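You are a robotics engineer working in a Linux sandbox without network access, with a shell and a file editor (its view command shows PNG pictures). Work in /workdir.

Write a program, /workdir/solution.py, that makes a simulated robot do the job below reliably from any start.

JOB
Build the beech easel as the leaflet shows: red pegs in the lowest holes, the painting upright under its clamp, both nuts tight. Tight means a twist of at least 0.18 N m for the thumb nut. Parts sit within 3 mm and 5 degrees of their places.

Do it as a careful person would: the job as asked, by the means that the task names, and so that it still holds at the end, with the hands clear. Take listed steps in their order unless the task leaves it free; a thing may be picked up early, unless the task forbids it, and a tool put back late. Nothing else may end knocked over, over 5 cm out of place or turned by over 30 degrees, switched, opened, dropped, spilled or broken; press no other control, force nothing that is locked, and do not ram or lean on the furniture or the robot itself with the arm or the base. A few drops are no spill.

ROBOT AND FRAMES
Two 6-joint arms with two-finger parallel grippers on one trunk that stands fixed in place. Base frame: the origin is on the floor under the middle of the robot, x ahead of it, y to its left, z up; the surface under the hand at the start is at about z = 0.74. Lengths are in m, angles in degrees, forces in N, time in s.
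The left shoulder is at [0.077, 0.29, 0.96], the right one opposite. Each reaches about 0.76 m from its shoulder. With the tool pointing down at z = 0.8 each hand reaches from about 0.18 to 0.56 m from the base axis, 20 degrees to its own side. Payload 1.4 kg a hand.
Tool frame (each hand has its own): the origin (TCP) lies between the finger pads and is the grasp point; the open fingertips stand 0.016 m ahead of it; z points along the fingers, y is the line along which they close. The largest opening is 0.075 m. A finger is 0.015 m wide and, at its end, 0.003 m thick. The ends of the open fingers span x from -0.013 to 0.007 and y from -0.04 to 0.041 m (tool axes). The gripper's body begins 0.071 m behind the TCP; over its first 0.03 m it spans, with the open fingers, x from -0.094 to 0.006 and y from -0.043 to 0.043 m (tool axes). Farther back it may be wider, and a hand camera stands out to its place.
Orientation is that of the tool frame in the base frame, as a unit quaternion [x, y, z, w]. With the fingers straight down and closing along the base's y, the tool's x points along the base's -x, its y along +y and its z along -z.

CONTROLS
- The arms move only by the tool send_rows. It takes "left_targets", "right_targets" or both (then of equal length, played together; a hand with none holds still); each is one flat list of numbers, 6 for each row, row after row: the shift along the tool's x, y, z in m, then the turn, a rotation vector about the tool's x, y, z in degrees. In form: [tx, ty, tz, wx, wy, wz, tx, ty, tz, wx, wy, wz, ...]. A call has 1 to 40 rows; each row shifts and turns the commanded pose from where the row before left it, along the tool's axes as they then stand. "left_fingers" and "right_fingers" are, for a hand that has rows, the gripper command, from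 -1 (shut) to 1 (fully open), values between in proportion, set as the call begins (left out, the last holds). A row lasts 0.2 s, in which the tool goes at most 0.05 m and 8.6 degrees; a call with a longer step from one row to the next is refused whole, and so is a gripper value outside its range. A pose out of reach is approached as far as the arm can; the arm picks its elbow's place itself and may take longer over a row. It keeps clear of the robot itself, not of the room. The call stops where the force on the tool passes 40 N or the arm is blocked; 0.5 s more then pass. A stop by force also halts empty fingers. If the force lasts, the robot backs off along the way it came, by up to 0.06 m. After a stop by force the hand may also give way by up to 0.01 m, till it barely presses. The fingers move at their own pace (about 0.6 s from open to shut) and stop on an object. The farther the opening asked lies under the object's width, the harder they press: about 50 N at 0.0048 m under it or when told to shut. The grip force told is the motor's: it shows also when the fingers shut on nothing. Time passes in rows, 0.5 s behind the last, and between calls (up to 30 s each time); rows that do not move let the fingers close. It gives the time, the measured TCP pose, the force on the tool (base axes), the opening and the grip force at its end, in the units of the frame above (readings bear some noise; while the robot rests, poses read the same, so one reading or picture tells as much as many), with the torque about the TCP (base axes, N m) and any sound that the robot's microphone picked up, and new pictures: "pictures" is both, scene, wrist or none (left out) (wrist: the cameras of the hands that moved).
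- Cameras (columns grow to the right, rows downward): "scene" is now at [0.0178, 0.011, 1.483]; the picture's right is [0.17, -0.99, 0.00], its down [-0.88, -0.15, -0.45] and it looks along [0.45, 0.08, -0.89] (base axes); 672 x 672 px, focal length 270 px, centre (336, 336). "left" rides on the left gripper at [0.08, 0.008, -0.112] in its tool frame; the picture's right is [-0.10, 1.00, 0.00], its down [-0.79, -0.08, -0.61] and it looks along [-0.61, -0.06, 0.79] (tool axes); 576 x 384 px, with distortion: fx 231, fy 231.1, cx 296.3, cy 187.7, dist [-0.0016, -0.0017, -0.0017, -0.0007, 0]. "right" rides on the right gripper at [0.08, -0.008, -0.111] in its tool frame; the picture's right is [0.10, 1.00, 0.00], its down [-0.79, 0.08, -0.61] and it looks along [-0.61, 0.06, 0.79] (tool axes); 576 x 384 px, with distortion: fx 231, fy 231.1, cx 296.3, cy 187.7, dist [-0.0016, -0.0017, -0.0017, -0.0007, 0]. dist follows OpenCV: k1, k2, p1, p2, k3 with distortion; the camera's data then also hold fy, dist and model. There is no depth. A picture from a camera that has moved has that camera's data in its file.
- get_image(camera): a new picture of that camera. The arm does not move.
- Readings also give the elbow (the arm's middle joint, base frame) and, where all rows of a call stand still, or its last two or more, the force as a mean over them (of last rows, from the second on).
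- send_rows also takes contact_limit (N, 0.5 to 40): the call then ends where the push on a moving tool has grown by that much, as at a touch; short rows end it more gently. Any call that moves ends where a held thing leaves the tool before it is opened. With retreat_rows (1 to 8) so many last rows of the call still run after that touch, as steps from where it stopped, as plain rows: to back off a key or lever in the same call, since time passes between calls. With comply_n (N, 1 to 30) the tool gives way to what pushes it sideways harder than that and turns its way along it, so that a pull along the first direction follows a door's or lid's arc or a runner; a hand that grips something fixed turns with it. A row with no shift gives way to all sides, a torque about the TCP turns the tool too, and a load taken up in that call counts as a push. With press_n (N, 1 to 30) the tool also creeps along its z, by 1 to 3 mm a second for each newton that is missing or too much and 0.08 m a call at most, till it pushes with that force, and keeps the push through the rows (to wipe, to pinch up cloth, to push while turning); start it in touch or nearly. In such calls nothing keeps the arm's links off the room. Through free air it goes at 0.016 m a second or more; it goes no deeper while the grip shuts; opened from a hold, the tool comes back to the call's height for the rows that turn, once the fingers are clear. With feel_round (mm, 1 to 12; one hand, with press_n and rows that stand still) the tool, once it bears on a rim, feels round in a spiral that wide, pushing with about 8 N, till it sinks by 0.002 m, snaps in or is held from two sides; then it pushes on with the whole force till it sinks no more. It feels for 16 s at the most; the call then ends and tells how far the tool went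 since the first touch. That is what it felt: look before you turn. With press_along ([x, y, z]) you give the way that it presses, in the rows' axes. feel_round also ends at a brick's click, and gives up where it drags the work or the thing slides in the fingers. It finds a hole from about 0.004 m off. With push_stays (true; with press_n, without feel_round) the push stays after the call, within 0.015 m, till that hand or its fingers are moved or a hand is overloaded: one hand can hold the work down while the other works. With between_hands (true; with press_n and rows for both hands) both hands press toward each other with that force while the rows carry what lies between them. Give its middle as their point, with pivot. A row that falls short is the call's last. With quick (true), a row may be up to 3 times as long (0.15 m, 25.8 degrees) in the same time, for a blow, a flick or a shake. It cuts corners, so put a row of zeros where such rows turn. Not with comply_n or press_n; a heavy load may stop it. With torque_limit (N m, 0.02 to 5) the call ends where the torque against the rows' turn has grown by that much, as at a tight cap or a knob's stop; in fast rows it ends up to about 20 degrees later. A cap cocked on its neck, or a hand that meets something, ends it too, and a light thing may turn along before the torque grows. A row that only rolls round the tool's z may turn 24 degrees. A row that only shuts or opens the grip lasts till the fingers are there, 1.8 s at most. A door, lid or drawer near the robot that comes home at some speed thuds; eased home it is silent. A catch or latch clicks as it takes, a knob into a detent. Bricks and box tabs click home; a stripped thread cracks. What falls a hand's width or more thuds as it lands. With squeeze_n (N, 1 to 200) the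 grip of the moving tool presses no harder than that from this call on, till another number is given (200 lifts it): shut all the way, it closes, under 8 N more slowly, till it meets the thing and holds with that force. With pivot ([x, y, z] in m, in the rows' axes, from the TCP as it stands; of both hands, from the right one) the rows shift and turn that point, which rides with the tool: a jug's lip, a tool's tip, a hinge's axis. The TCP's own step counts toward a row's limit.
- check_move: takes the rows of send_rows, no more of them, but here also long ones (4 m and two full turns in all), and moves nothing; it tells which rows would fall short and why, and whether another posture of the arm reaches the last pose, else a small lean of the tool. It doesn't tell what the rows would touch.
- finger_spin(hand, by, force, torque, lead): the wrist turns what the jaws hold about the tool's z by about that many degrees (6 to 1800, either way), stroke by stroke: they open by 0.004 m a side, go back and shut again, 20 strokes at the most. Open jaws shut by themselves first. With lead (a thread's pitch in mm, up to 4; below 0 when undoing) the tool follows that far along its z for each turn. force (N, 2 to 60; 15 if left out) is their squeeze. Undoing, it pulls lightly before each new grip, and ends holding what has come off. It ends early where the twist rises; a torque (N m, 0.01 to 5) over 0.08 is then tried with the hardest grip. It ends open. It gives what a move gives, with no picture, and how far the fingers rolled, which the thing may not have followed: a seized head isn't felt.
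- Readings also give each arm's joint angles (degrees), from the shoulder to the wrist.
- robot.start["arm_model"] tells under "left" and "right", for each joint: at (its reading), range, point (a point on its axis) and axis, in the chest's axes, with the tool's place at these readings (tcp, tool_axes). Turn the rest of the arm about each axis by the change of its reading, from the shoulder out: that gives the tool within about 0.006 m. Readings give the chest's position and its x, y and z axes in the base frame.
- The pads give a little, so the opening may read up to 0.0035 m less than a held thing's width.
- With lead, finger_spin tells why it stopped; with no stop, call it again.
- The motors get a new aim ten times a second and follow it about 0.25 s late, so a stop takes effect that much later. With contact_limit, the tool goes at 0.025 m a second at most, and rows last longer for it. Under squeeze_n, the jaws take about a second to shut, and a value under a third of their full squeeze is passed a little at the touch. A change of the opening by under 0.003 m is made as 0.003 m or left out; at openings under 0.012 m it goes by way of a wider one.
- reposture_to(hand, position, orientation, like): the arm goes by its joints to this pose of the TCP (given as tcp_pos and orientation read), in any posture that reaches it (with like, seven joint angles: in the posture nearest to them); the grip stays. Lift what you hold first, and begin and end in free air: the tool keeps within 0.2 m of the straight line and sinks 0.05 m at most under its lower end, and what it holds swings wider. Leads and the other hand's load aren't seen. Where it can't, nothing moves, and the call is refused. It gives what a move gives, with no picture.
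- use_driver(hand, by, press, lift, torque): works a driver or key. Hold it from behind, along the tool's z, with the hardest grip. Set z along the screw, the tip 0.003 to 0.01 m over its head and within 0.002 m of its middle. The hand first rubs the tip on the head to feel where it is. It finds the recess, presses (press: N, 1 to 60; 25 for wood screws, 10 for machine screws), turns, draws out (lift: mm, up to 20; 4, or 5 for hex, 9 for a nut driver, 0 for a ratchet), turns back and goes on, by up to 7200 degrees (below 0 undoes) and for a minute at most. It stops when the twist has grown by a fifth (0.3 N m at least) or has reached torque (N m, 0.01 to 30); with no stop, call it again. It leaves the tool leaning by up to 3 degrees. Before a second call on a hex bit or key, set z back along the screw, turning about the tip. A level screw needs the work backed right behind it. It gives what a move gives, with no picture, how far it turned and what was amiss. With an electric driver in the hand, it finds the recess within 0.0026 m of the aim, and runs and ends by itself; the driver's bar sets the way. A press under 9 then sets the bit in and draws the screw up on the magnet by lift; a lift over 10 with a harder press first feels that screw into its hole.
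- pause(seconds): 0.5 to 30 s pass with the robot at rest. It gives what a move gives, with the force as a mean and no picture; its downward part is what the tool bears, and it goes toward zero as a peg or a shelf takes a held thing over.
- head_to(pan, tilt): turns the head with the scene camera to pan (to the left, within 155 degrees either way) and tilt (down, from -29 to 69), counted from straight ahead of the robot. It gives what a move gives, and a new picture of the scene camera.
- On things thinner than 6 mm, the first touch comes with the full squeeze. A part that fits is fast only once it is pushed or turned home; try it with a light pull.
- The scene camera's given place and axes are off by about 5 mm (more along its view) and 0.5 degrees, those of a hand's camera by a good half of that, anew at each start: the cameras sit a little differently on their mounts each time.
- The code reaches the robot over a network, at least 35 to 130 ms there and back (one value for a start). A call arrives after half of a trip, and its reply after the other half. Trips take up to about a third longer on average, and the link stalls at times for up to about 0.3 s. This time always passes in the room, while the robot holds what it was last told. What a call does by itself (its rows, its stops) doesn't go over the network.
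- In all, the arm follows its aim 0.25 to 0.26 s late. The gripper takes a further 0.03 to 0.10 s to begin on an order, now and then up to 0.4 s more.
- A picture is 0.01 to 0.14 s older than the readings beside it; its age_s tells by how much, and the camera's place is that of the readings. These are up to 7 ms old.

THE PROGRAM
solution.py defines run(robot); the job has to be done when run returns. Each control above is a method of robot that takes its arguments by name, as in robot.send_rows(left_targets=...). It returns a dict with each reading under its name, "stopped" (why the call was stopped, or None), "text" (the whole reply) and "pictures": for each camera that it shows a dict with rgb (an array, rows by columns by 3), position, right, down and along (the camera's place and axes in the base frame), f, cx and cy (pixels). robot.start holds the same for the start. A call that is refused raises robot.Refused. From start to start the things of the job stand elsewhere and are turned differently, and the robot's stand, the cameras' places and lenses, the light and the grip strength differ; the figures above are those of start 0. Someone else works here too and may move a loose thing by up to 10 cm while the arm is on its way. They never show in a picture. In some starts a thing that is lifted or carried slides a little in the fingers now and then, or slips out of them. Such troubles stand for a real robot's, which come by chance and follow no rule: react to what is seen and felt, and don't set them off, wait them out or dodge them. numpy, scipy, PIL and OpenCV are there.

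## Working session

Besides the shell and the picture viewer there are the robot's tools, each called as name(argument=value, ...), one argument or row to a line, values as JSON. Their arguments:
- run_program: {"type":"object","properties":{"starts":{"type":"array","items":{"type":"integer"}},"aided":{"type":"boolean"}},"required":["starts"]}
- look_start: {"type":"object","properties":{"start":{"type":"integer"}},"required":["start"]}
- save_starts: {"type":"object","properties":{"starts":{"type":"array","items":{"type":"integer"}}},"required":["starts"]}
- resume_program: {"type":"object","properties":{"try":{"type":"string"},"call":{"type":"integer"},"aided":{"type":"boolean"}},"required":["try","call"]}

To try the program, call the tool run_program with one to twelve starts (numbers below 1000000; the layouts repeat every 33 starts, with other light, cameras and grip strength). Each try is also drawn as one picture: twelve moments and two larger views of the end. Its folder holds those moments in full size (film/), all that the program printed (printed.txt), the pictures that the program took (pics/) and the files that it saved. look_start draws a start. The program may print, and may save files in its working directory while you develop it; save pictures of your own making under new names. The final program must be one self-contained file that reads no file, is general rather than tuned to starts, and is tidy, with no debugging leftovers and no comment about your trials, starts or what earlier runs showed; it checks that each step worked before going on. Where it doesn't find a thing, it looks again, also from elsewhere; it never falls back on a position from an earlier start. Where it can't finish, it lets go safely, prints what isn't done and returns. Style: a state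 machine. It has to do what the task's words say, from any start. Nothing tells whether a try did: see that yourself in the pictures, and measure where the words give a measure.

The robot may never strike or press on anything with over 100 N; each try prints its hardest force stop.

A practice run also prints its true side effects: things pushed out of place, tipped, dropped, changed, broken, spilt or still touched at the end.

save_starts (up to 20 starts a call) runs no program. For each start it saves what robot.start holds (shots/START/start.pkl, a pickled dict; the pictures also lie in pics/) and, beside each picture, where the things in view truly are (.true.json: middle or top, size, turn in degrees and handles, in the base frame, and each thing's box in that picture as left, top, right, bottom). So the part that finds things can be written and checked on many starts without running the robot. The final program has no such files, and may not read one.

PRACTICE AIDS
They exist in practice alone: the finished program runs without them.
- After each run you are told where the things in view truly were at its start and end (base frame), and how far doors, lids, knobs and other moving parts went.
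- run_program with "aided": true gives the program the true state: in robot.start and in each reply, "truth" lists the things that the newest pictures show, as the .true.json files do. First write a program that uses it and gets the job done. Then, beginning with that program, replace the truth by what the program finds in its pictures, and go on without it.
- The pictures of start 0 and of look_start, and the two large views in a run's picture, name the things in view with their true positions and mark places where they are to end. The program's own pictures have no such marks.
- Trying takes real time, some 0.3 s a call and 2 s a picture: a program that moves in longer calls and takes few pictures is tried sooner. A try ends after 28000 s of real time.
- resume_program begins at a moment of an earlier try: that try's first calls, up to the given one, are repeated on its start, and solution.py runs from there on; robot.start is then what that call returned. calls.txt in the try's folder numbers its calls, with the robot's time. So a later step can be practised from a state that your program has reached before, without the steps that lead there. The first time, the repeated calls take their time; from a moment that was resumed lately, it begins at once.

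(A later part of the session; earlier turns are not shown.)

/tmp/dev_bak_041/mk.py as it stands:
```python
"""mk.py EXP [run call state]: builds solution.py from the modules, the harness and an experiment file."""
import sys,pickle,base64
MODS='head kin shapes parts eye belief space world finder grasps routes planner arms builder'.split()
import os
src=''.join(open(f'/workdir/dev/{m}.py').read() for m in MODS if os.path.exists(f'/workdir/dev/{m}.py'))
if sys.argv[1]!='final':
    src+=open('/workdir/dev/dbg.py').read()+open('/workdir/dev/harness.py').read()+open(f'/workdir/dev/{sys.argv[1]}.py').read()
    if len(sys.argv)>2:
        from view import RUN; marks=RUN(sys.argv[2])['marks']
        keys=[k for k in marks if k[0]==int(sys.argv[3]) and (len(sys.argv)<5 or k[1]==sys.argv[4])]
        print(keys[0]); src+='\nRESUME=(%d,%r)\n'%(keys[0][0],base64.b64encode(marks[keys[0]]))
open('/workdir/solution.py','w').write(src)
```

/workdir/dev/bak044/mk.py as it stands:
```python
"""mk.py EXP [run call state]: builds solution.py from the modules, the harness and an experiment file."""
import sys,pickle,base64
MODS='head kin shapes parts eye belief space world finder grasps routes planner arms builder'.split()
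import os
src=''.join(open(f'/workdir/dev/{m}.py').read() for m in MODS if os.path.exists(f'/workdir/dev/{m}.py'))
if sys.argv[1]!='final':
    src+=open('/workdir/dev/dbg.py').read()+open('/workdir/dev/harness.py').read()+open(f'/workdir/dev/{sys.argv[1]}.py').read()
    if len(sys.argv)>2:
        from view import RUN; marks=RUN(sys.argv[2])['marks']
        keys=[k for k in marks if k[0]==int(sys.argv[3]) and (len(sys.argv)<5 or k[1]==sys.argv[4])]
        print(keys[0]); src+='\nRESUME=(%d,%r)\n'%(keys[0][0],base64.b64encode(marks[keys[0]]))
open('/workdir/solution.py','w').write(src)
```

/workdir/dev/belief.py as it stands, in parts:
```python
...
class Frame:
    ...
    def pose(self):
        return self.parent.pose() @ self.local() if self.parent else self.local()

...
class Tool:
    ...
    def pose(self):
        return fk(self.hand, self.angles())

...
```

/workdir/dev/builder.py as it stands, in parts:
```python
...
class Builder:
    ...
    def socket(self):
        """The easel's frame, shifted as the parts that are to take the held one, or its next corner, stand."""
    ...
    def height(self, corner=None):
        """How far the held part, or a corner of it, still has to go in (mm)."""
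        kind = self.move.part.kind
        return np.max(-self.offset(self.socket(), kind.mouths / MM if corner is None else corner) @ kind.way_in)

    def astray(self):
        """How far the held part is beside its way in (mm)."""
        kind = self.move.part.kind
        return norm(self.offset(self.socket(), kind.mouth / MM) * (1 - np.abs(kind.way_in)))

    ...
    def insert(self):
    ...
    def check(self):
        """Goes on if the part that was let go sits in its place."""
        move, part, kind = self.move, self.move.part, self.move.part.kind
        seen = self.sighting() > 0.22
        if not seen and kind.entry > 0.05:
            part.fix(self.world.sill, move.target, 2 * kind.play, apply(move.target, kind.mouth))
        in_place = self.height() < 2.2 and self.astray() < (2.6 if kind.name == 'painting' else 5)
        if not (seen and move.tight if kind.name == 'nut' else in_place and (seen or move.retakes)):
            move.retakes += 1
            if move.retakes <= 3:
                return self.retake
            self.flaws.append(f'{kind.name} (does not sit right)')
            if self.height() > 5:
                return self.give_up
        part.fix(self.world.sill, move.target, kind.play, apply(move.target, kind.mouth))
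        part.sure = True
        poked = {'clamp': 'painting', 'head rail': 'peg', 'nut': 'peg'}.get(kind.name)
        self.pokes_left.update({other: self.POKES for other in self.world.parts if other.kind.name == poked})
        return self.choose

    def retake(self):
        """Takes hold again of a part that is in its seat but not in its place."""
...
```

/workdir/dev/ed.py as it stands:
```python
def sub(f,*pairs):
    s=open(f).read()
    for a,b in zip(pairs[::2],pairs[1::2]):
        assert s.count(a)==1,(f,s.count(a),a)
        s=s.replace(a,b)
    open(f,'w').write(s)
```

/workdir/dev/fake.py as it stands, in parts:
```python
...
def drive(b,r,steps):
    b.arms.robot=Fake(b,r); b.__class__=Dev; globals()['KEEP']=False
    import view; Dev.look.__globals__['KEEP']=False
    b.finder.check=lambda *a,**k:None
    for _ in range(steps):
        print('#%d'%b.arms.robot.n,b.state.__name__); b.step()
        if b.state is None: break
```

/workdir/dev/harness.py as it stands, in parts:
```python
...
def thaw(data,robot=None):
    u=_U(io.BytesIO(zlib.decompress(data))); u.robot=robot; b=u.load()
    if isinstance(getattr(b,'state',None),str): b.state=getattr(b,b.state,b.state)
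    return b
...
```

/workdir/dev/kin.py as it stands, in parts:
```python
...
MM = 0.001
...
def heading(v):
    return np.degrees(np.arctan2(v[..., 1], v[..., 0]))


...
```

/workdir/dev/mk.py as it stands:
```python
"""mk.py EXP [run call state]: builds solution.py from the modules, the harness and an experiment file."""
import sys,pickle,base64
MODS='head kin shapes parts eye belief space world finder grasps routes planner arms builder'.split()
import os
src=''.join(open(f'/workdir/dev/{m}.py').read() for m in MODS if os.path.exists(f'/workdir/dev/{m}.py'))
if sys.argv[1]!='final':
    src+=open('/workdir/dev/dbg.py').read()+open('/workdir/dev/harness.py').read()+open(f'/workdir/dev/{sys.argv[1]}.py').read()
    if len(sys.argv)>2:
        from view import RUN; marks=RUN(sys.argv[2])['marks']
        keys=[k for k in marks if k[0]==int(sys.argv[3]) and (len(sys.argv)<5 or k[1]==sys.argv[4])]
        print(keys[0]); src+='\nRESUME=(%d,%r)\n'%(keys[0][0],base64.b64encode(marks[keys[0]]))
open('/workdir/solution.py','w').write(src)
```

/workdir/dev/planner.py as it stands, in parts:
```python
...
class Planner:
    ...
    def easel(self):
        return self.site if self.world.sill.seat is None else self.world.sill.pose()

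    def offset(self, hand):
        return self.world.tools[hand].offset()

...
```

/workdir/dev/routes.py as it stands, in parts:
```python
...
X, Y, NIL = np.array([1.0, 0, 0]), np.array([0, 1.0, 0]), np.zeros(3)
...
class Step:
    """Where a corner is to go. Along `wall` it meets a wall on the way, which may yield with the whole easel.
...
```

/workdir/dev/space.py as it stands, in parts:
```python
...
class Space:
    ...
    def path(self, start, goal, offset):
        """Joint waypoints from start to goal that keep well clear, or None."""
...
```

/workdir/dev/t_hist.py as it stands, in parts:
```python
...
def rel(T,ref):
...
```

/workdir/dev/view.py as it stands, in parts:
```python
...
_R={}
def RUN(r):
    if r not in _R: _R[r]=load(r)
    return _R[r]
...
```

```bash
cd /workdir/dev; cat view.py; cat dbg.py; cat parts.py
```

```text
import os; os.environ['MODS']=' '.join(m for m in 'head kin shapes parts eye belief space world finder grasps routes planner arms builder dbg harness'.split() if os.path.exists(f'/workdir/dev/{m}.py'))
from lib import *
from crop import sheet
import sys
_R={}
def RUN(r):
    if r not in _R: _R[r]=load(r)
    return _R[r]
def looked(r,n,k=0):
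    n,cam,st,pic,truth=[l for l in RUN(r)['looks'] if l[0]==n][k]
    return thaw(st),cam,unpack(pic),truth
def mark(r,n): return thaw([v for k,v in RUN(r)['marks'].items() if k[0]==n][-1])
def show(r,n,z=2,box=None,k=0,raw=False):
    b,cam,pic,truth=looked(r,n,k); w=b.world; P=Picture(pic)
    if raw:
        x0,y0,x1,y1=box or (0,0,P.width,P.height)
        return cv2.resize((255*(P.rgb[y0:y1,x0:x1,::-1]/255)**0.8).astype(np.uint8),None,fx=z,fy=z,interpolation=cv2.INTER_CUBIC)
    w.look(P,cam); w.belief.covariance=w.belief.covariance*1e-6; f=w.fit(P,cam,[p for p in w.parts if p.found]); return overlay(f,z,box)
if __name__=='__main__':
    r=sys.argv[1]; raw='raw' in sys.argv; ns=[int(a) for a in sys.argv[2:] if a.isdigit()]
    zoom='zoom' in sys.argv
    sheet([show(r,n,*( (3,(180,60,420,260)) if zoom else (1.4 if len(ns)>1 else 2,None)),raw=raw) for n in ns],min(len(ns),2))
NAME={'easel sill':'sill','easel foot':'foot','dipper rail':'dipper rail','dipper cup':'cup','easel upright':'upright','ledge peg':'peg','easel ledge':'ledge','small canvas painting':'painting','canvas clamp':'clamp','head rail':'head rail','thumb nut':'nut'}
def true_poses(truth):
    out=[]
    for t in truth:
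        if t['name'] in NAME:
            k=KINDS[NAME[t['name']]]; R=rz(t['yaw'])@k.rest
            out.append((k,at(np.array(t['centre'])-R[:3,:3]@k.shape.middle)@R))
    return out
def from_truth(world,truth,noise=0):
    rng=np.random.default_rng(1)
    for k,T in true_poses(truth):
        p=next(p for p in world.parts if p.kind is k and not p.found)
        if noise: T=shift(*rng.normal(0,noise*MM,2))@about(T[:3,3],rz(rng.normal(0,noise/2)))@T
        p.lay(T,on_table(max(noise,0.5),max(noise/2,0.5) if k.name not in('nut','cup') else 0.01))
def overlay(fit,z=2,box=None):
    pic,E=fit.picture,fit.final
    x0,y0,x1,y1=box or (0,0,pic.width,pic.height)
    im=cv2.resize((255*(pic.rgb[y0:y1,x0:x1,::-1]/255)**0.8).astype(np.uint8),None,fx=z,fy=z,interpolation=cv2.INTER_CUBIC)
    t,s=E.match(np.zeros(len(E.pixel)),1.0)
    for p,w in zip(E.pixel-[x0,y0],s):
        cv2.circle(im,tuple((((p+0.5)*z-0.5)*16).astype(int)),14,(0,255,0) if w>0.3 else (0,0,255),-1,cv2.LINE_AA,4)
    return im

# ---------------------------------------------------------------- the easel's parts (mm)
# The easel's frame is its sill's: x to the right, y to the back, z up from the table.

SPAN = 56.0
POSTS_Y = -36.3
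PITCH, THREAD = 1.0, 5.6
TIGHT = 0.32
HOVER = 0.007


def pair(half_x, *rest):
    """A box at each of the easel's two sides."""
    return [(x - half_x, x + half_x, *rest) for x in (-SPAN, SPAN)]


def place(x, y, z):
    return shift(x * MM, y * MM, z * MM)


@dataclass(eq=False)
class Kind:
    """A kind of part: its looks, its bulk, where it may be gripped, and where it belongs."""
    name: str
    shape: Shape
    bulk: list
    grips: list
    seats: list
    entry: float
    spins: np.ndarray = None
    rest: np.ndarray = None
    way_in: tuple = (0, 0, -1)
    squeeze: float = 60.0
    give: float = 0.3
    round: bool = False
    spot: tuple = (0, 0, 0)
    view: tuple = (0, 0, 0)
    mouths: tuple = ((0, 0, 0),)
    taker: str = None
    front: tuple = (0, 0, 0)
    play: tuple = (0.4, 0.4, 0.5, 0.5, 0.5)

    def __post_init__(self):
        self.shape.done()
        self.bulk = np.array(self.bulk, float).reshape(-1, 3, 2) * MM
        self.spins = SAME[None] if self.spins is None else self.spins
        self.rest = SAME if self.rest is None else self.rest
        self.entry *= MM
        self.way_in, self.view, self.front = np.array(self.way_in, float), np.array(self.view), np.array(self.front)
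        self.play = np.r_[np.array([*self.play[:2], 0.15]) * MM, np.radians(self.play[2:])]
        self.spot, self.mouths = np.array(self.spot) * MM, np.array(self.mouths) * MM
        self.mouth = self.mouths.mean(0)


def make_kinds():
    half_turn, any_turn = rz(np.array([0, 180])), rz(np.arange(0, 360, 15))
    sill = Shape('beech').block([(-100, 100, -14, 14, 0, 28)], pair(12.6, -14, 14, 13.9, 28))
    foot = Shape('beech').block([(-12, 12, -83, 83, 0, 28)], [
        (-12, 12, -69.85, -52.65, 15.8, 28), (-12, 12, 38.7, 67.9, 0, 14.3), (-6.3, 6.3, 7.55, 26.45, 5, 28)])
    rail = Shape('beech').block([(-85, 85, -8, 8, 0, 28), (-26, 26, -54, -8, 0, 11.8)], pair(12.6, -8, 8, 0, 12.3))
    rail.rod((0, -31, 11.8), (0, -31, 20), 20, 'brass').disc((0, -31, 20), UP, 17.7, 'unknown')
    upright = Shape('beech').block([(-6, 6, -9, 9, -21, 0)])
    upright.hull(rectangle(9, 12, 0) + rectangle(9, 12, 196.2) + rectangle(5, 7.7, 200.3))
    upright.rod((0, 0, 200), (0, 0, 222), 2.8, 'steel', rims=(1,))
    for z, s in itertools.product((22, 44, 66), (-1, 1)):
        upright.disc((0, 12 * s, z), (0, s, 0), 4.1)
    peg = Shape('red').hull([(8.66 * math.cos(t), y, 8.66 * math.sin(t))
                             for t in (np.arange(8) + 0.5) * math.pi / 4 for y in (-16, 0)])
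    peg.rod((0, 0, 0), (0, 22, 0), 3.7, rims=(1,))
    ledge_bulk = [(-90, 90, -38, 18, 0, 16), (-90, 90, -38, -32.3, 16, 23)]
    ledge = Shape('beech').block(ledge_bulk, pair(9.8, -12.6, 12.6, 0, 16))
    painting = Shape('canvas').block([(-70, 70, -8, 8, 0, 100)])
    for band, low, high in (('meadow', 0.2, 26), ('trees', 26, 68), ('sky', 68, 99.8)):
        painting.solid(corners((-69.8, 69.8, -8.05, -7.9, low, high)), band)
    clamp = Shape('walnut').block([(-74, 74, -38, 18, 6.3, 22), (-74, 74, -38, -32.5, 0, 6.3),
                                   (-30, 30, 0, 18, 0, 6.3)], pair(9.8, -12.6, 12.6, 6.3, 22))
    head = Shape('beech').block([(-80, 80, -12, 12, 0, 12)])
    for x in (-SPAN, SPAN):
        head.disc((x, 0, 12), UP, 3.55).disc((x, 0, 0), -UP, 3.55)
    nut = Shape('black').rod((0, 0, 6.4), (0, 0, 19), 13.7).rod((0, 0, 0), (0, 0, 6.4), 7.1, rims=(0,))
    cup = Shape('steel').rod((0, 0, 0), (0, 0, 33.9), 16, 'mirror', rims=()).disc((0, 0, 33.9), UP, 15.6, 'steel')

    posts = [(-SPAN, 0, 0), (SPAN, 0, 0)]

    def both(y, z):
        return [place(x, y, z) for x in (-SPAN, SPAN)]

    return [
        Kind('sill', sill, [(-100, 100, -14, 14, 0, 28)],
             [(-43, 43, -14, 14, 0, 28), (69, 100, -14, 14, 0, 28), (-100, -69, -14, 14, 0, 28)], [SAME], 0, half_turn),
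        Kind('foot', foot, [(-12, 12, -83, 83, 0, 28)],
             [(-12, 12, -83, 38, 0, 28), (-12, 12, 68, 83, 0, 28)], both(-53.3, 0), 28, spot=(0, 18, 0), view=(0, 1, 0),
             mouths=[(0, 53.3, 0)], play=(0.3, 0.3, 0.1, 0.2, 1.3)),
        Kind('dipper rail', rail, [(-85, 85, -8, 8, 0, 28), (-26, 26, -54, -8, 0, 12), (-11, 11, -51, -11, 12, 20),
                                   (-19, 19, -44, -18, 12, 20)],
             [(x - 8, x + 8, -8, 8, 12, 28) for x in (-30, -25, 25, 30)] + [(x - 8, x + 8, -8, 8, 0, 28) for x in (-79, 79)],
             [place(0, -114.55, 3.5)], 24.5, mouths=posts, taker='foot', play=(1.5, 0.5, 1.0, 0.1, 0.4)),
        Kind('upright', upright, [(-6, 6, -9, 9, -21, 0), (-9, 9, -12, 12, 0, 200), (-3, 3, -3, 3, 200, 222)],
             [(-9, 9, -12, 12, 4, 196)], both(POSTS_Y, 28), 21, half_turn, rx(-90),
             spot=(0, 0, 55), view=(0, 0, -1), mouths=[(0, 0, -21)], taker='foot', play=(0.6, 0.5, 0.3, 0.3, 1.2)),
        Kind('peg', peg, [(-8, 8, -16, 0, -8, 8), (-4, 4, 0, 22, -4, 4)],
             [(-8, 8, -16, -4, -8, 8), (-8, 8, -19, -7, -8, 8)],
             both(POSTS_Y - 12, 50), 22, ry(np.arange(0, 360, 45)), way_in=(0, 1, 0), spot=(0, -8, 0),
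             view=(0, 1, 0), mouths=[(0, 22, 0)], taker='upright', front=(0, -16, -3), play=(0.6, 0.8, 1.5, 3, 1.5)),
        Kind('ledge', ledge, ledge_bulk, [(-90, 90, -38, 18, 0, 16)], [place(0, POSTS_Y, 57.8)], 192.2, mouths=posts, taker='upright', play=(0.7, 0.5, 1.5, 0.3, 0.4)),
        Kind('painting', painting, [(-70, 70, -8, 8, 0, 100)], [(-70, 70, -8, 8, 83, 100)],
             [place(0, POSTS_Y - 21.8, 73.8)], 7, squeeze=20, give=1.2, mouths=posts, taker='ledge',
             front=(0, -6.5, 70), play=(1.5, 1.2, 1.0, 0.3, 0.8)),
        Kind('clamp', clamp, [(-74, 74, -38, 18, 0, 22)], [(-74, 74, -38, 18, 4, 22)],
             [place(0, POSTS_Y, 167.5)], 76.2, mouths=posts, taker='upright', play=(0.8, 0.8, 1.5, 0.5, 0.4)),
        Kind('head rail', head, [(-80, 80, -12, 12, 0, 12)], [(-80, 80, -12, 12, 0, 12)],
             [place(0, POSTS_Y, 228.2)], 21.8, half_turn, mouths=posts, taker='upright', play=(1.0, 1.0, 0.3, 0.2, 0.7)),
        Kind('nut', nut, [(-14, 14, -14, 14, 0, 19)], [(-14, 14, -7, 7, 3, 19)], both(POSTS_Y, 240.2), 9.8, any_turn,
             round=True, taker='upright', play=(0.8, 0.8, 0.5, 0.5, 0)),
        Kind('cup', cup, [(-16, 16, -16, 16, 0, 34)], [(-16, 16, -7, 7, 12, 34)], [place(0, -145.55, 15.3)], 8.2,
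             any_turn, squeeze=12, round=True, taker='dipper rail', play=(1.5, 1.2, 0.5, 0.5, 0))]


ORDER = make_kinds()
KINDS = {kind.name: kind for kind in ORDER}


def resting(kind, up):
    """The pose of a part that lies on the table with its middle over the origin and the given direction up."""
    up = unit(np.array(up, float))
    x = np.eye(3)[np.abs(up).argmin()]
    T = at(np.zeros(3), np.array([x, np.cross(up, x), up]))
    return shift(*-apply(T, kind.shape.middle)[:2], TABLE_Z - apply(T, np.vstack(kind.shape.corners))[:, 2].min()) @ T


def upward_axis(T):
    k = int(np.abs(T[2, :3]).argmax())
    return tuple(np.eye(3)[k] * np.sign(T[2, k]) + 0.0)


# ---------------------------------------------------------------- the gripper (mm, in the tool's frame)

FINGER_Z = np.array([16, 8, 0, -10, -20, -38, -52, -66.0])
FINGER_BACK = np.array([-5, -11, -18, -28, -38, -60, -90, -92.0])
FINGER_OUTSIDE = np.array([2.2, 3.2, 4.5, 7.0, 10.2, 17.2, 21.5, 25.0])
FINGER_FRONT = 7.0
FULL_OPENING = 0.075


def finger_shape():
    """The finger on the side of +y, from its pad."""
    shape = Shape('black')
    rings = [[(x, y, z) for x in (FINGER_FRONT, back) for y in (0, outside)]
             for z, back, outside in zip(FINGER_Z, FINGER_BACK, FINGER_OUTSIDE)]
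    for a, b in zip(rings, rings[1:]):
        shape.solid(a + b)
    return shape.edge([ring[1] for ring in rings[-2::-1]] + [ring[0] for ring in rings[:3]]).done()


def palm_shape():
    shape = Shape('black')
    shape.solid(corners((-94, 7, -45, 45, -84, -61)))
    shape.solid(corners((-73, -15, -29, 29, -190, -84)))
    return shape.done()


FINGER, PALM = finger_shape(), palm_shape()
MIRROR = np.diag([1.0, -1.0, 1.0, 1.0])
TABLE = Shape('table').block([(100, 1100, -700, 700, -30, -0.1)]).done()

PLATE = Shape('black').block([(-80, 165, -410, 410, 820, 890)]).done()
```

```bash
cd /workdir/dev; cat > /tmp/t11.py <<'EOF'
import sys; sys.path.insert(0,'/workdir/dev')
from t_hist import *
from view import _R
import glob,os
for d in sorted(glob.glob('/workdir/runs/046_start*')):
    r=os.path.basename(d); R=RUN(r); M=R['marks']; keys=list(M)
    L=[l for l in R['log'] if l[3].get('truth')]
    for i,k in enumerate(keys[:-1]):
        if k[1]=='check':
            b=thaw(M[k])
            if b.move.part.kind.name!='painting': continue
            for p in b.world.parts: p.shy=False; p.sure=False
            ref=heading(b.world.sill.pose()[:3,0]); st={}
            for l in L:
                if l[0]<=k[0]+1: st.update(rel(l[3]['truth'],ref))
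            b2=thaw(M[keys[i+1]])
            print(r,k,keys[i+1][1],'est',b.offset(b.socket(),b.move.part.kind.mouth/MM).round(1),'easel',b.offset(b.planner.easel(),b.move.part.kind.mouth/MM).round(1),'true',{n:(v[0].round(1),v[1]) for n,v in st.items() if n[:4] in('pain','ledg')})
    del _R[r]
EOF
python3 /tmp/t11.py
```

```text
046_start1 (708, 'check') choose est [-1.4  0.6  0.7] easel [-1.7 -0.1 -0. ] true {'ledg0': (array([ 0.2, -0.6, -0.3]), 2), 'pain0': (array([-0.8, -0. , -0.8]), 2)}
046_start10 (549, 'check') choose est [-1.9  0.9  0.4] easel [-3.3  0.5 -0.1] true {'ledg0': (array([-1.3, -0. , -0.3]), 2), 'pain0': (array([-3.6, -0. , -0.8]), 2)}
046_start11 (655, 'check') retake est [-2.  -0.8 -2.2] easel [-1.9 -1.3 -2.7] true {'ledg0': (array([-0.2, -0.7, -0.3]), 2), 'pain0': (array([-2.4, -1.5, -0.8]), 2)}
046_start11 (666, 'check') retake est [ 0.7  0.4 -3.4] easel [ 0.8 -0.1 -4. ] true {'ledg0': (array([-1.6, -0.3, -0.3]), 3), 'pain0': (array([-3.3, -2. , -0.8]), 3)}
046_start11 (692, 'check') retake est [-3.4 -0.1  0.1] easel [-3.5 -0.  -0.1] true {'ledg0': (array([-0.7,  0.2, -0.3]), 2), 'pain0': (array([-4.1, -2.5, -0.8]), 2)}
046_start11 (720, 'check') choose est [-1.8  0.6  0.7] easel [-1.8  0.4 -0. ] true {'ledg0': (array([-0.7,  0.2, -0.3]), 3), 'pain0': (array([-0.6, -0.5, -0.8]), 3)}
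046_start16 (542, 'check') choose est [-1.7  1.   0.7] easel [-2.3  0.5 -0. ] true {'ledg0': (array([-0.1, -0.7, -0.3]), 3), 'pain0': (array([-1.5, -0.1, -0.8]), 3)}
046_start19 (597, 'check') choose est [-1.3  0.6  0.8] easel [-1.6 -0.5 -0. ] true {'ledg0': (array([ 0.1,  0.1, -0.3]), 2), 'pain0': (array([-0.4, -0.1, -0.8]), 2)}
046_start2 (644, 'check') choose est [-0.8  1.1  0.7] easel [-1.6  0.2 -0. ] true {'ledg0': (array([-1.7, -0.1, -0.3]), 2), 'pain0': (array([-2.3,  0.4, -0.8]), 2)}
046_start22 (666, 'check') choose est [-1.7 -0.6  0.4] easel [-1.3 -0.9 -0. ] true {'ledg0': (array([ 0.7,  0.2, -0.3]), 3), 'pain0': (array([-0.8, -0.1, -0.8]), 3)}
046_start6 (609, 'check') choose est [-2.5  0.5  0.6] easel [-3.   0.1 -0.1] true {'ledg0': (array([ 0.4, -0.5, -0.3]), 2), 'pain0': (array([-1.7, -1.3, -0.8]), 2)}
046_start7 (622, 'check') choose est [-1.5  0.5  0.6] easel [-2.2  0.  -0. ] true {'ledg0': (array([-0. , -0.4, -0.3]), 2), 'pain0': (array([-0. ,  0.1, -0.8]), 2)}
046_start9 (569, 'check') retake est [-2.1  0.4 -2. ] easel [-2.4 -0.1 -2.5] true {'ledg0': (array([ 0.4, -0.5, -0.3]), 3), 'pain0': (array([-1. , -2. , -0.8]), 3)}
046_start9 (594, 'check') retake est [-1.7 -0.6  0.5] easel [-1.9 -1.1 -0.1] true {'ledg0': (array([ 0.4, -0.5, -0.3]), 3), 'pain0': (array([-1. , -0.6, -0.8]), 3)}
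046_start9 (624, 'check') retake est [-4.6  0.3  0.5] easel [-4.  -0.1 -0.1] true {'ledg0': (array([ 0.4, -0.5, -0.3]), 3), 'pain0': (array([-2.4, -0.5, -0.8]), 3)}
046_start9 (648, 'check') choose est [-2.4  0.5  0.5] easel [-1.7  0.1 -0. ] true {'ledg0': (array([ 1.1,  0.2, -0.3]), 3), 'pain0': (array([ 0.5, -0.7, -0.8]), 3)}
```

```bash
cd /workdir/runs; for r in 046_start1 046_start6 046_start7 046_start16; do echo == $r; awk '/offer painting/{f=1} f{print} /choose/{if(f)exit}' $r/out.txt | cut -c1-150 | tail -32; done; cat ../dev/routes.py
```

```text
== 046_start1
#689 1749s offer painting right seat 0
  look#691 pain:0.78 err [ 0.9 -1.2  0.6] sill [ -3. -10.  -0.]
#691 1760s look_on painting right seat 0
  eye2#692 pain:0.45 err [0.5 0.4 1.3] sill [ -3. -10.  -0.]
#692 1770s align painting right seat 0
  look#694 pain:0.75 err [-0.9 -1.1  0.6] sill [ -3. -10.  -0.]
  eye2#695 pain:0.69 err [-1.5 -1.2  0.7] sill [ -3. -11.  -0.]
#695 1775s insert painting right seat 0
   #698 r0 -0 -0 9.5 / 0 0 0  at 0.1 -0.3 10.6 / 1.4 2.1 -1.4  F 0 0 -0
  look#699 pain:0.68 err [-1.1 -1.4  1.1] sill [ -3. -11.  -0.]
  eye2#700 pain:0.66 err [-1.2 -1.4  1.2] sill [ -3. -10.  -0.]
   #700 r0 -0 -0 9.5 / 0 0 0  at -0.1 -0.2 10.9 / 1.2 2 -1.3  F 0 0 -0
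   #701 r0 -0 -0 0 / 0 0 0  at 0.5 1.1 1.4 / 0.6 -0 -0.1  F 0 0 1
  look#702 pain:0.75 err [-1.  -2.   0.6] sill [ -2. -10.  -0.]
  eye2#703 pain:0.46 err [-0.5 -1.8  0.8] sill [ -3. -11.   0.]
   #703 r0 SEEN h=1.4  at 1.6 0.3 1.3 / 0.7 -0.1 -0.4  F -0 -0 -1
#703 1786s slide painting right seat 0
#703 1786s seat painting right seat 0
  look#704 pain:0.72 err [-1.2 -1.6  0.5] sill [ -3. -11.   0.]
  eye2#705 pain:0.45 err [-1.3 -1.5  0.6] sill [ -3. -11.   0.]
   #705 r0 SEEN h=0.6  at -0.1 2 0.4 / 1.3 -0.2 0  F -0 -0 0
#705 1790s release painting right seat 0
  look#708 pain:0.73 err [-1.5 -0.9  0.9] sill [ -3. -11.   0.]
#708 1795s check painting right seat 0
  eye2#709 pain:0.49 err [-0.6 -0.4  0.7] sill [ -3. -11.   0.]
#709 1795s choose 
== 046_start6
#589 1503s offer painting right seat 0
  look#590 pain:0.92 err [ 0.8 -2.  -0.6] sill [2. 1. 0.]
#590 1512s look_on painting right seat 0
  eye2#592 pain:0.38 err [-0.  -2.4  0.7] sill [2. 1. 0.]
#592 1523s align painting right seat 0
  look#594 upri:0.33 pain:0.72 err [-0.6 -1.8 -0.1] sill [2. 1. 0.]
  eye2#595 pain:0.60 err [-0.8 -1.9  0.2] sill [2. 1. 0.]
#595 1530s insert painting right seat 0
   #598 r0 -0 -0 9.5 / 0 0 0  at -0.4 -0.3 8.5 / -0 0.1 -1.5  F 1 -1 -1
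  look#599 pain:0.81 err [ 0.1 -1.8 -0.2] sill [2. 1. 0.]
  eye2#600 pain:0.47 err [-0.3 -2.1  0.1] sill [3. 1. 0.]
   #601 r0 -0 -0 9.5 / 0 0 0  at -0.1 -0.1 8.9 / 0.3 0.1 -2  F -0 0 0
   #602 r0 -0 -0 0 / 0 0 0  at -0.6 -2.5 -0.7 / -0.2 0.1 -0  F -0 -0 0
  look#603 pain:0.60 err [-0.6 -2.1 -0.2] sill [2. 1. 0.]
  eye2#604 pain:0.37 err [-0.5 -2.3  0.1] sill [2. 1. 0.]
   #604 r0 SEEN h=0.5  at -1.7 -1 0.4 / -0.1 0.1 -0.1  F 1 -0 0
#604 1543s slide painting right seat 0
#604 1543s seat painting right seat 0
  look#605 pain:0.60 err [-0.6 -1.8  0.4] sill [2. 1. 0.]
  eye2#606 pain:0.38 err [-0.4 -1.9  0.5] sill [3. 1. 0.]
   #606 r0 SEEN h=0.2  at -1.8 -0.9 0.1 / 1.1 0 -0.1  F -0 2 2
#606 1547s release painting right seat 0
  look#609 ledg:0.23 pain:0.31 err [-0.9  1.7  1. ] sill [3. 1. 0.]
#609 1553s check painting right seat 0
  eye2#610 pain:0.27 err [-0.7  1.6  0.9] sill [3. 1. 0.]
#610 1553s choose 
== 046_start7
#601 1535s offer painting right seat 0
  look#603 pain:0.90 err [-0.2 -2.5  0. ] sill [ 6. -0.  0.]
#603 1548s look_on painting right seat 0
  eye2#605 dipp:0.39 pain:0.51 cup:0.36 err [-0.8 -1.8  0.6] sill [ 6. -0.  0.]
#605 1561s align painting right seat 0
  look#607 pain:0.49 err [-0.3 -2.1  0.7] sill [ 6. -0.  0.]
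  eye2#608 pain:0.68 cup:0.39 err [-0.8 -2.7  0.5] sill [ 6. -0.  0.]
#608 1567s insert painting right seat 0
   #611 r0 -0 -0 9.5 / 0 0 0  at -0.1 -0.1 8.5 / 0.5 0.3 -1  F -0 0 -1
  look#612 upri:0.29 pain:0.74 err [-1.  -2.2  1.2] sill [ 6. -0.  0.]
  eye2#613 pain:0.50 cup:0.36 err [-0.8 -1.5  0.4] sill [ 6. -0.  0.]
   #614 r0 -0 -0 9.5 / 0 0 0  at -0.3 -0.2 8.1 / 0.4 -0.1 -1.2  F -1 -0 -1
   #615 r0 -0 -0 0 / 0 0 0  at -0.2 -1 0.3 / 0.3 -0.1 -0.2  F 0 0 -0
  look#616 upri:0.30 pain:0.78 err [-1.4 -1.8  0.1] sill [ 5. -0.  0.]
  eye2#617 pain:0.42 cup:0.36 err [-1.3 -1.8  0.1] sill [ 6. -0.  0.]
   #617 r0 SEEN h=1.0  at 0.3 -0.6 0.8 / 0.2 -0.2 -0.2  F 0 1 -0
#617 1584s slide painting right seat 0
#617 1584s seat painting right seat 0
  look#618 pain:0.53 err [-1.3 -1.5  0.2] sill [ 5. -1. -0.]
  eye2#619 pain:0.38 cup:0.37 err [-1.1 -1.7  0.3] sill [ 6. -0.  0.]
   #619 r0 SEEN h=0.1  at -0.4 -0 -0.1 / 1.4 -0.2 -0.2  F 0 -1 -1
#619 1589s release painting right seat 0
  look#622 pain:0.73 err [-2.  -1.   0.9] sill [ 6. -0. -0.]
#622 1595s check painting right seat 0
  eye2#623 pain:0.25 cup:0.38 err [-2.  -1.1  0.9] sill [ 6. -0. -0.]
#623 1595s choose 
== 046_start16
#517 1422s offer painting right seat 0
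  look#519 pain:0.56 err [-0.5 -1.5  4.4] sill [-12.  -6.   0.]
#519 1437s look_on painting right seat 0
  eye2#521 pain:0.50 err [ 0.1 -2.4  0.9] sill [-12.  -6.   0.]
#521 1449s align painting right seat 0
  look#523 upri:0.23 pain:0.77 err [-1.  -1.6  0.3] sill [-12.  -6.   0.]
  eye2#524 pain:0.69 clam:0.17 err [-1.  -1.6  0.3] sill [-12.  -6.   0.]
#524 1456s insert painting right seat 0
   #528 r0 -0 -0 9.5 / 0 0 0  at 0.2 -0.5 8.3 / -0.4 -0.2 -1.4  F 0 -1 -0
  look#529 upri:0.08 pain:0.71 err [-0.7 -1.4  0.3] sill [-12.  -6.   0.]
  eye2#530 pain:0.52 clam:0.16 err [-0.7 -1.5  0.5] sill [-12.  -6.   0.]
   #534 r0 -0 -0 9.5 / 0 0 0  at -0.4 -0.6 8.1 / -0.1 -0.1 -2.4  F -0 -1 -2
   #535 r0 -0 -0 0 / 0 0 0  at -0.6 -1.7 -0.4 / -0.3 -0.2 -0.3  F -0 -0 0
  look#536 upri:0.22 pain:0.74 err [-0.1 -1.4  0.6] sill [-13.  -6.   0.]
  eye2#537 pain:0.44 clam:0.35 err [-0.3 -1.6  0.7] sill [-12.  -6.   0.]
   #537 r0 SEEN h=0.3  at -1 -0.2 0.1 / -0.4 -0.2 -0.5  F -1 0 0
#537 1478s slide painting right seat 0
#537 1478s seat painting right seat 0
  look#538 pain:0.71 err [-0.1 -1.5  0.2] sill [-13.  -6.   0.]
  eye2#539 pain:0.43 clam:0.25 err [-0.2 -1.7  0.3] sill [-12.  -6.   0.]
   #539 r0 SEEN h=0.1  at -1 0.1 -0 / 1.2 -0.2 -0.4  F -0 -1 2
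#539 1482s release painting right seat 0
  look#542 upri:0.37 pain:0.73 err [-1.4 -0.4  0.9] sill [-12.  -6.   0.]
#542 1489s check painting right seat 0
  eye2#543 pain:0.48 clam:0.39 err [-0.8 -0.3  0.7] sill [-12.  -6.   0.]
#543 1489s choose 


# ---------------------------------------------------------------- ways into the seats
# A tight joint is entered tilted: one corner is dipped in beside its place, slid to the wall, sunk and righted.
# Offsets from the seat are in mm and tilts are rotation vectors, both in the easel's axes.

X, Y, NIL = np.array([1.0, 0, 0]), np.array([0, 1.0, 0]), np.zeros(3)


@dataclass
class Step:
    """Where a corner is to go. Along `wall` it meets a wall on the way, which may yield with the whole easel.

    A fine step is checked by a look and set again; a dip is made by the shoulder alone, so that it stays in line.
    With `press` (N) the part bears on a rim and is wiped along it to the wall.
    """
    offset: np.ndarray
    tilt: np.ndarray = (0, 0, 0)
    wall: np.ndarray = (0, 0, 0)
    tries: int = 2
    press: float = 0.0
    fine: bool = False
    dip: bool = False


@dataclass
class Stage:
    """Steps of a corner, the first touching nothing, that are to take the part's mouths, or it alone, below a height."""
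    corner: np.ndarray
    steps: list
    below: float
    alone: bool = False


def hook(rim, width, toward, tilt, offset=NIL, lean=NIL, press=2.5, pull=2.5):
    """The steps that set the high edge of a tilted joint on the rim and wipe it on till it drops in at the wall."""
    dip, roll = width * abs(math.sin(math.radians(tilt))), np.cross(UP, toward * tilt)
    return [Step(offset - 4.5 * toward + UP * (rim + dip + 2), lean + roll),
            Step(offset + pull * toward + UP * (rim - 0.5), lean + roll, toward, press=press),
            Step(offset + toward + UP * (rim - 6), lean + 0.5 * roll, toward, tries=1)]


def foot_route(side):
    across = hook(28, 24, side * X, 8, 6 * Y, -9 * X) + [Step((0, 5.5, 20), -8 * X, tries=1)]
    along = hook(13.9, 29, -Y, -8)
    return [Stage(np.array([-12 * side, 38.7, 0]), across, 23.5), Stage(np.array([0, 38.7, 0]), along, 10.5)]


def rail_route(side):
    near = hook(24.5, 25, side * X, -7, -10 * Y)[:2] + [Step((side, -10, 19), -6.5 * side * Y, side * X, tries=1)]
    far = [Step((-4.5 * side, -9, 30.5), -6 * side * Y), Step((-4.5 * side, -9, 26), -5 * side * Y, tries=1),
           Step((3 * side, -9, 24), -5 * side * Y, side * X, press=1.5),
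           Step((side, -9, 18), -side * Y, side * X, tries=1), Step((0, -8, 13), 1.5 * side * Y, tries=1)]
    back = hook(12.2, 16, Y, 10, pull=4) + [Step((0, 0.5, 3), tries=1)]
    return [Stage(np.array([-43.4 * side, 0, 0]), near, 22.5, alone=True),
            Stage(np.array([68.6 * side, 0, 0]), far, 21.5, alone=True), Stage(np.array([0, -8, 12.3]), back, 8)]


def upright_route(x, y):
    tilt = np.cross(12 * x * X + 9 * y * Y, -UP)
    steps = [Step((-2.7 * x, -3 * y, 24), tilt), Step((-2.7 * x, -3 * y, 19.7), tilt, tries=3),
             Step((3 * x, -1.5 * y, 19.7), tilt, x * X), Step((1.2 * x, 4.5 * y, 19.5), tilt, y * Y),
             Step((3 * x, 2.5 * y, 16), 0.6 * tilt, x * X + y * Y), Step((1.5 * x, 1.5 * y, 11), 0.15 * tilt, tries=1)]
    return [Stage(np.array([6 * x, 9 * y, -21]), steps, 16.5)]


def peg_route(toward, aside=NIL):
    """The peg keeps advancing, so that it stays in touch while the easel gives way and centres itself on it."""
    tilt = np.cross(24 * toward, Y)
    steps = [Step(aside - 3.3 * toward - 24 * Y, tilt, tries=4, fine=True), Step(aside - 3.3 * toward - 19 * Y, tilt),
             Step(aside - toward - 17.3 * Y, tilt, tries=1), Step(aside + 1.2 * toward - 16.3 * Y, tilt, tries=1),
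             Step(1.2 * toward - 14.5 * Y, 0.55 * tilt, tries=1), Step(0.5 * toward - 11.5 * Y, 0.1 * tilt, tries=1)]
    return [Stage(22 * Y + 3.7 * toward, steps, 17)]


def nut_route(aside):
    return [Stage(NIL, [Step(aside + 12.2 * UP, tries=4, fine=True), Step(aside + 4 * UP, dip=True)], 7.6)]


def straight_route(kind):
    way, rim = kind.way_in, kind.entry / MM
    ledges = [(rim, 14), (rim - 21.8, 9)] if kind.name in ('ledge', 'clamp') else [(rim, min(rim, 8))]
    return [Stage(kind.mouth / MM, [Step(-way * (top + 2.5), tries=4, fine=kind.name == 'painting'),
                                    Step(-way * (top - depth), tries=1)], top - 0.55 * depth) for top, depth in ledges]


HOME = {'painting': Step((0, 3.8, 0), 2 * X), 'clamp': Step((0, -1.5, 0))}


@functools.cache
def routes_of(name, seat):
    """The routes into a seat, each a list of stages."""
    signs = list(itertools.product((1, -1), repeat=2))
    if name == 'foot':
        return [foot_route(side) for side in (1, -1)]
    if name == 'dipper rail':
        return [rail_route(side) for side in (1, -1)]
    if name == 'upright':
        return [upright_route(*sign) for sign in signs]
    if name == 'peg':
        return [peg_route(UP, aside * X) for aside in (0, 1, -1)] + [peg_route(X), peg_route(-X)]
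    if name == 'nut':
        return [nut_route(aside) for aside in (NIL, NIL, *apply(rz(np.array([0, 120, 240, 60, 180, 300])), 1.2 * X))]
    return [straight_route(KINDS[name])]


def displacement(seat, corner, step):
    """The motion, in the easel's frame, from a seat to a step of a route."""
    tilt = about(apply(seat, corner * MM), twisted(np.r_[NIL, np.radians(step.tilt)]))
    return at(np.array(step.offset) * MM) @ tilt


@functools.cache
def tilts_of(name, seat):
    """For each route into a seat, the motions to those of its steps that differ in tilt; for a nut, a long stroke."""
    T = KINDS[name].seats[seat]
    if name == 'nut':
        return [about(T[:3, 3], rz(np.arange(-90, -161, -35)))]
    return [np.array(list({tuple(np.round(np.divide(step.tilt, 8))): displacement(T, stage.corner, step)
                           for stage in route[::-1] for step in stage.steps[::-1]}.values())[::-1])
            for route in routes_of(name, seat)]
```

```bash
cd /workdir/dev; python3 - <<'EOF'
from ed import sub
sub('routes.py','''def straight_route(kind):
    way, rim = kind.way_in, kind.entry / MM
''','''HOME = {'painting': Step((1.2, 3.8, 0), 2 * X), 'clamp': Step((0, -1.5, 0))}


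def straight_route(kind):
    way, rim, aside = kind.way_in, kind.entry / MM, HOME.get(kind.name, Step(NIL)).offset * X
''','''[Step(-way * (top + 2.5), tries=4, fine=kind.name == 'painting'),
                                    Step(-way * (top - depth), tries=1)], top - 0.55 * depth) for top, depth in ledges]


HOME = {'painting': Step((0, 3.8, 0), 2 * X), 'clamp': Step((0, -1.5, 0))}
''','''[Step(aside - way * (top + 2.5), tries=4, fine=kind.name == 'painting'),
                                    Step(aside - way * (top - depth), tries=1)], top - 0.55 * depth) for top, depth in ledges]
''')
sub('builder.py','''        in_place = self.height() < 2.2 and self.astray() < (2.6 if kind.name == 'painting' else 5)
''','''        height, (most_high, most_astray) = self.height(), {'peg': (7, 10), 'painting': (2.2, 2.6)}.get(kind.name, (2.2, 5))
        in_place = height < most_high and self.astray() < most_astray
''','''            if self.height() > 5:
                return self.give_up
''','''            if height > most_high + 3:
                return self.give_up
''','''        self.pokes_left.update({other: self.POKES for other in self.world.parts if other.kind.name == poked})
''','''        self.pokes_left.update({other: self.POKES for other in self.world.parts if other.kind.name == poked})
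        if kind.name == 'peg' and height > 2.2:
            self.pokes_left[part] = self.POKES
''')
EOF
cat > /tmp/t12.py <<'EOF'
import sys; sys.path.insert(0,'/workdir/dev')
from fake import *
def up(b):
    for p in b.world.parts: p.shy=False; p.sure=p.seat is not None and p is not b.world.sill
    if b.move: b.move.braced=False; b.move.strokes=0
    return b
r,kind,state,steps=sys.argv[1:5]
M=RUN(r)['marks']
for k in M:
    if k[1]==state:
        b=thaw(M[k])
        if b.move and b.move.part.kind.name==kind: break
print(k); b=up(b)
if len(sys.argv)>5: exec(sys.argv[5])
drive(b,r,int(steps))
EOF
python3 /tmp/t12.py 046_start7 'head rail' check 22 2>&1 | cut -c1-160 | grep -v '^  look\|eye2' | head -70
```

```text
(709, 'check')
#0 check
#1 choose
#1 tend
#7 poke
   poke #9 tip [-0.2 -5.5  0.3] out 0.5  F [-0.  0. -0.]
   poke #11 tip [-1.4  4.8  4.3] out 0.4  F [-0.  0. -0.]
#13 choose
#13 tend
#16 brace
#22 poke
   poke #24 tip [-0.2 -5.2  0.3] out 0.3 BRACED F [-0.  0. -0.]
   poke #26 tip [-4.1 12.6 11.5] out 0.2 BRACED F [-0.  0. -0.]
#30 choose
#30 tend
#35 brace
#41 poke
   poke #43 tip [-0.2 -5.1  0.3] out 0.1 BRACED F [-0.  0. -0.]
   poke #45 tip [-4.1 12.5 11.4] out 0.1 BRACED F [-0.  0. -0.]
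#49 choose
#49 tend
#54 brace
#60 poke
   poke #62 tip [-0.2 -5.   0.3] out 0.1 BRACED F [-0.  0. -0.]
   poke #64 tip [-4.1 12.5 11.4] out 0.0 BRACED F [-0.  0. -0.]
#68 choose
#68 tend
#73 poke
   poke #75 tip [-0.5 -5.2  0.6] out 0.0  F [-0.  0. -0.]
   poke #77 tip [0.7 5.4 6.2] out 0.0  F [-0.  0. -0.]
#79 choose
#79 tend
#82 brace
```

```bash
cd /workdir/dev; python3 /tmp/t12.py 046_start7 'clamp' check 6 2>&1 | cut -c1-160 | grep -v '^  look\|eye2' | head -20; echo; python3 /tmp/t12.py 046_start7 'nut' check 7 'b.move.tight=False' 2>&1 | cut -c1-160 | grep -v '^  look\|eye2' | head -30; echo;  python3 /tmp/t12.py 046_start7 'peg' seat 4 'b.state=b.recover; b.world.opening[b.move.hand]=0.0' 2>&1 | cut -c1-160 | grep -v '^  look\|eye2' | head -30
```

```text
(673, 'check')
#0 check
#1 choose
#1 tend
#6 poke
   poke #8 tip [-0.1 -8.8  0.1] out 3.8  F [-0.  0. -0.]
   poke #10 tip [-0.9  2.7  2.2] out 0.0  F [-0.  0. -0.]
#12 choose
#13 approach

(912, 'check')
#0 check
#1 retake
  settle 16.9 1.7 1.8 1.8 [ 0.2 -1.8 -0.3  0.1  0.1 -0. ]
  settle 3.0 0.2 [-0.  -0.   0.  -0.1  0.1  0. ]
#10 regrip
  settle 0.5 [-0.1  0.5  0.1 -0.  -0.  -0.1]
#14 screw
#27 regrip
  settle 0.3 [-0.1  0.3  0.  -0.   0.  -0. ]
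#31 screw
#44 regrip
  settle 0.3 [-0.1  0.3  0.  -0.   0.  -0. ]

(446, 'seat')
#0 recover
#5 recheck
#6 search
  find scene peg:LOST
  find right peg:LOST
  find right peg:LOST
  find left peg:LOST
  find right peg:LOST
  find right peg:LOST
  find right peg:LOST
  find left peg:LOST
  find right peg:LOST
  find left peg:LOST
  find right peg:LOST
  find left peg:LOST
  find left peg:LOST
  find left peg:LOST
  find left peg:LOST
  find left peg:LOST
  find left peg:LOST
Trouble: the peg is not to be seen.
#33 recover
```

```bash
cd /workdir/dev; time python3 t_plan.py 5:1 2>&1 | tail -30 | cut -c1-150; python3 mk.py e12
```

```text
5 site [ 0.45 -0.17] 50.0 26+28s 25 (leR) (nuR) (cuR) siR0 foR3 foR4 (diL) diR3 (upL) upR1 (upL) upR1 (peL) peR6 (peL) peL7 leR6 (paL) paR1 clR1 (heL)
real	0m54.124s
user	0m47.884s
sys	0m6.209s
```

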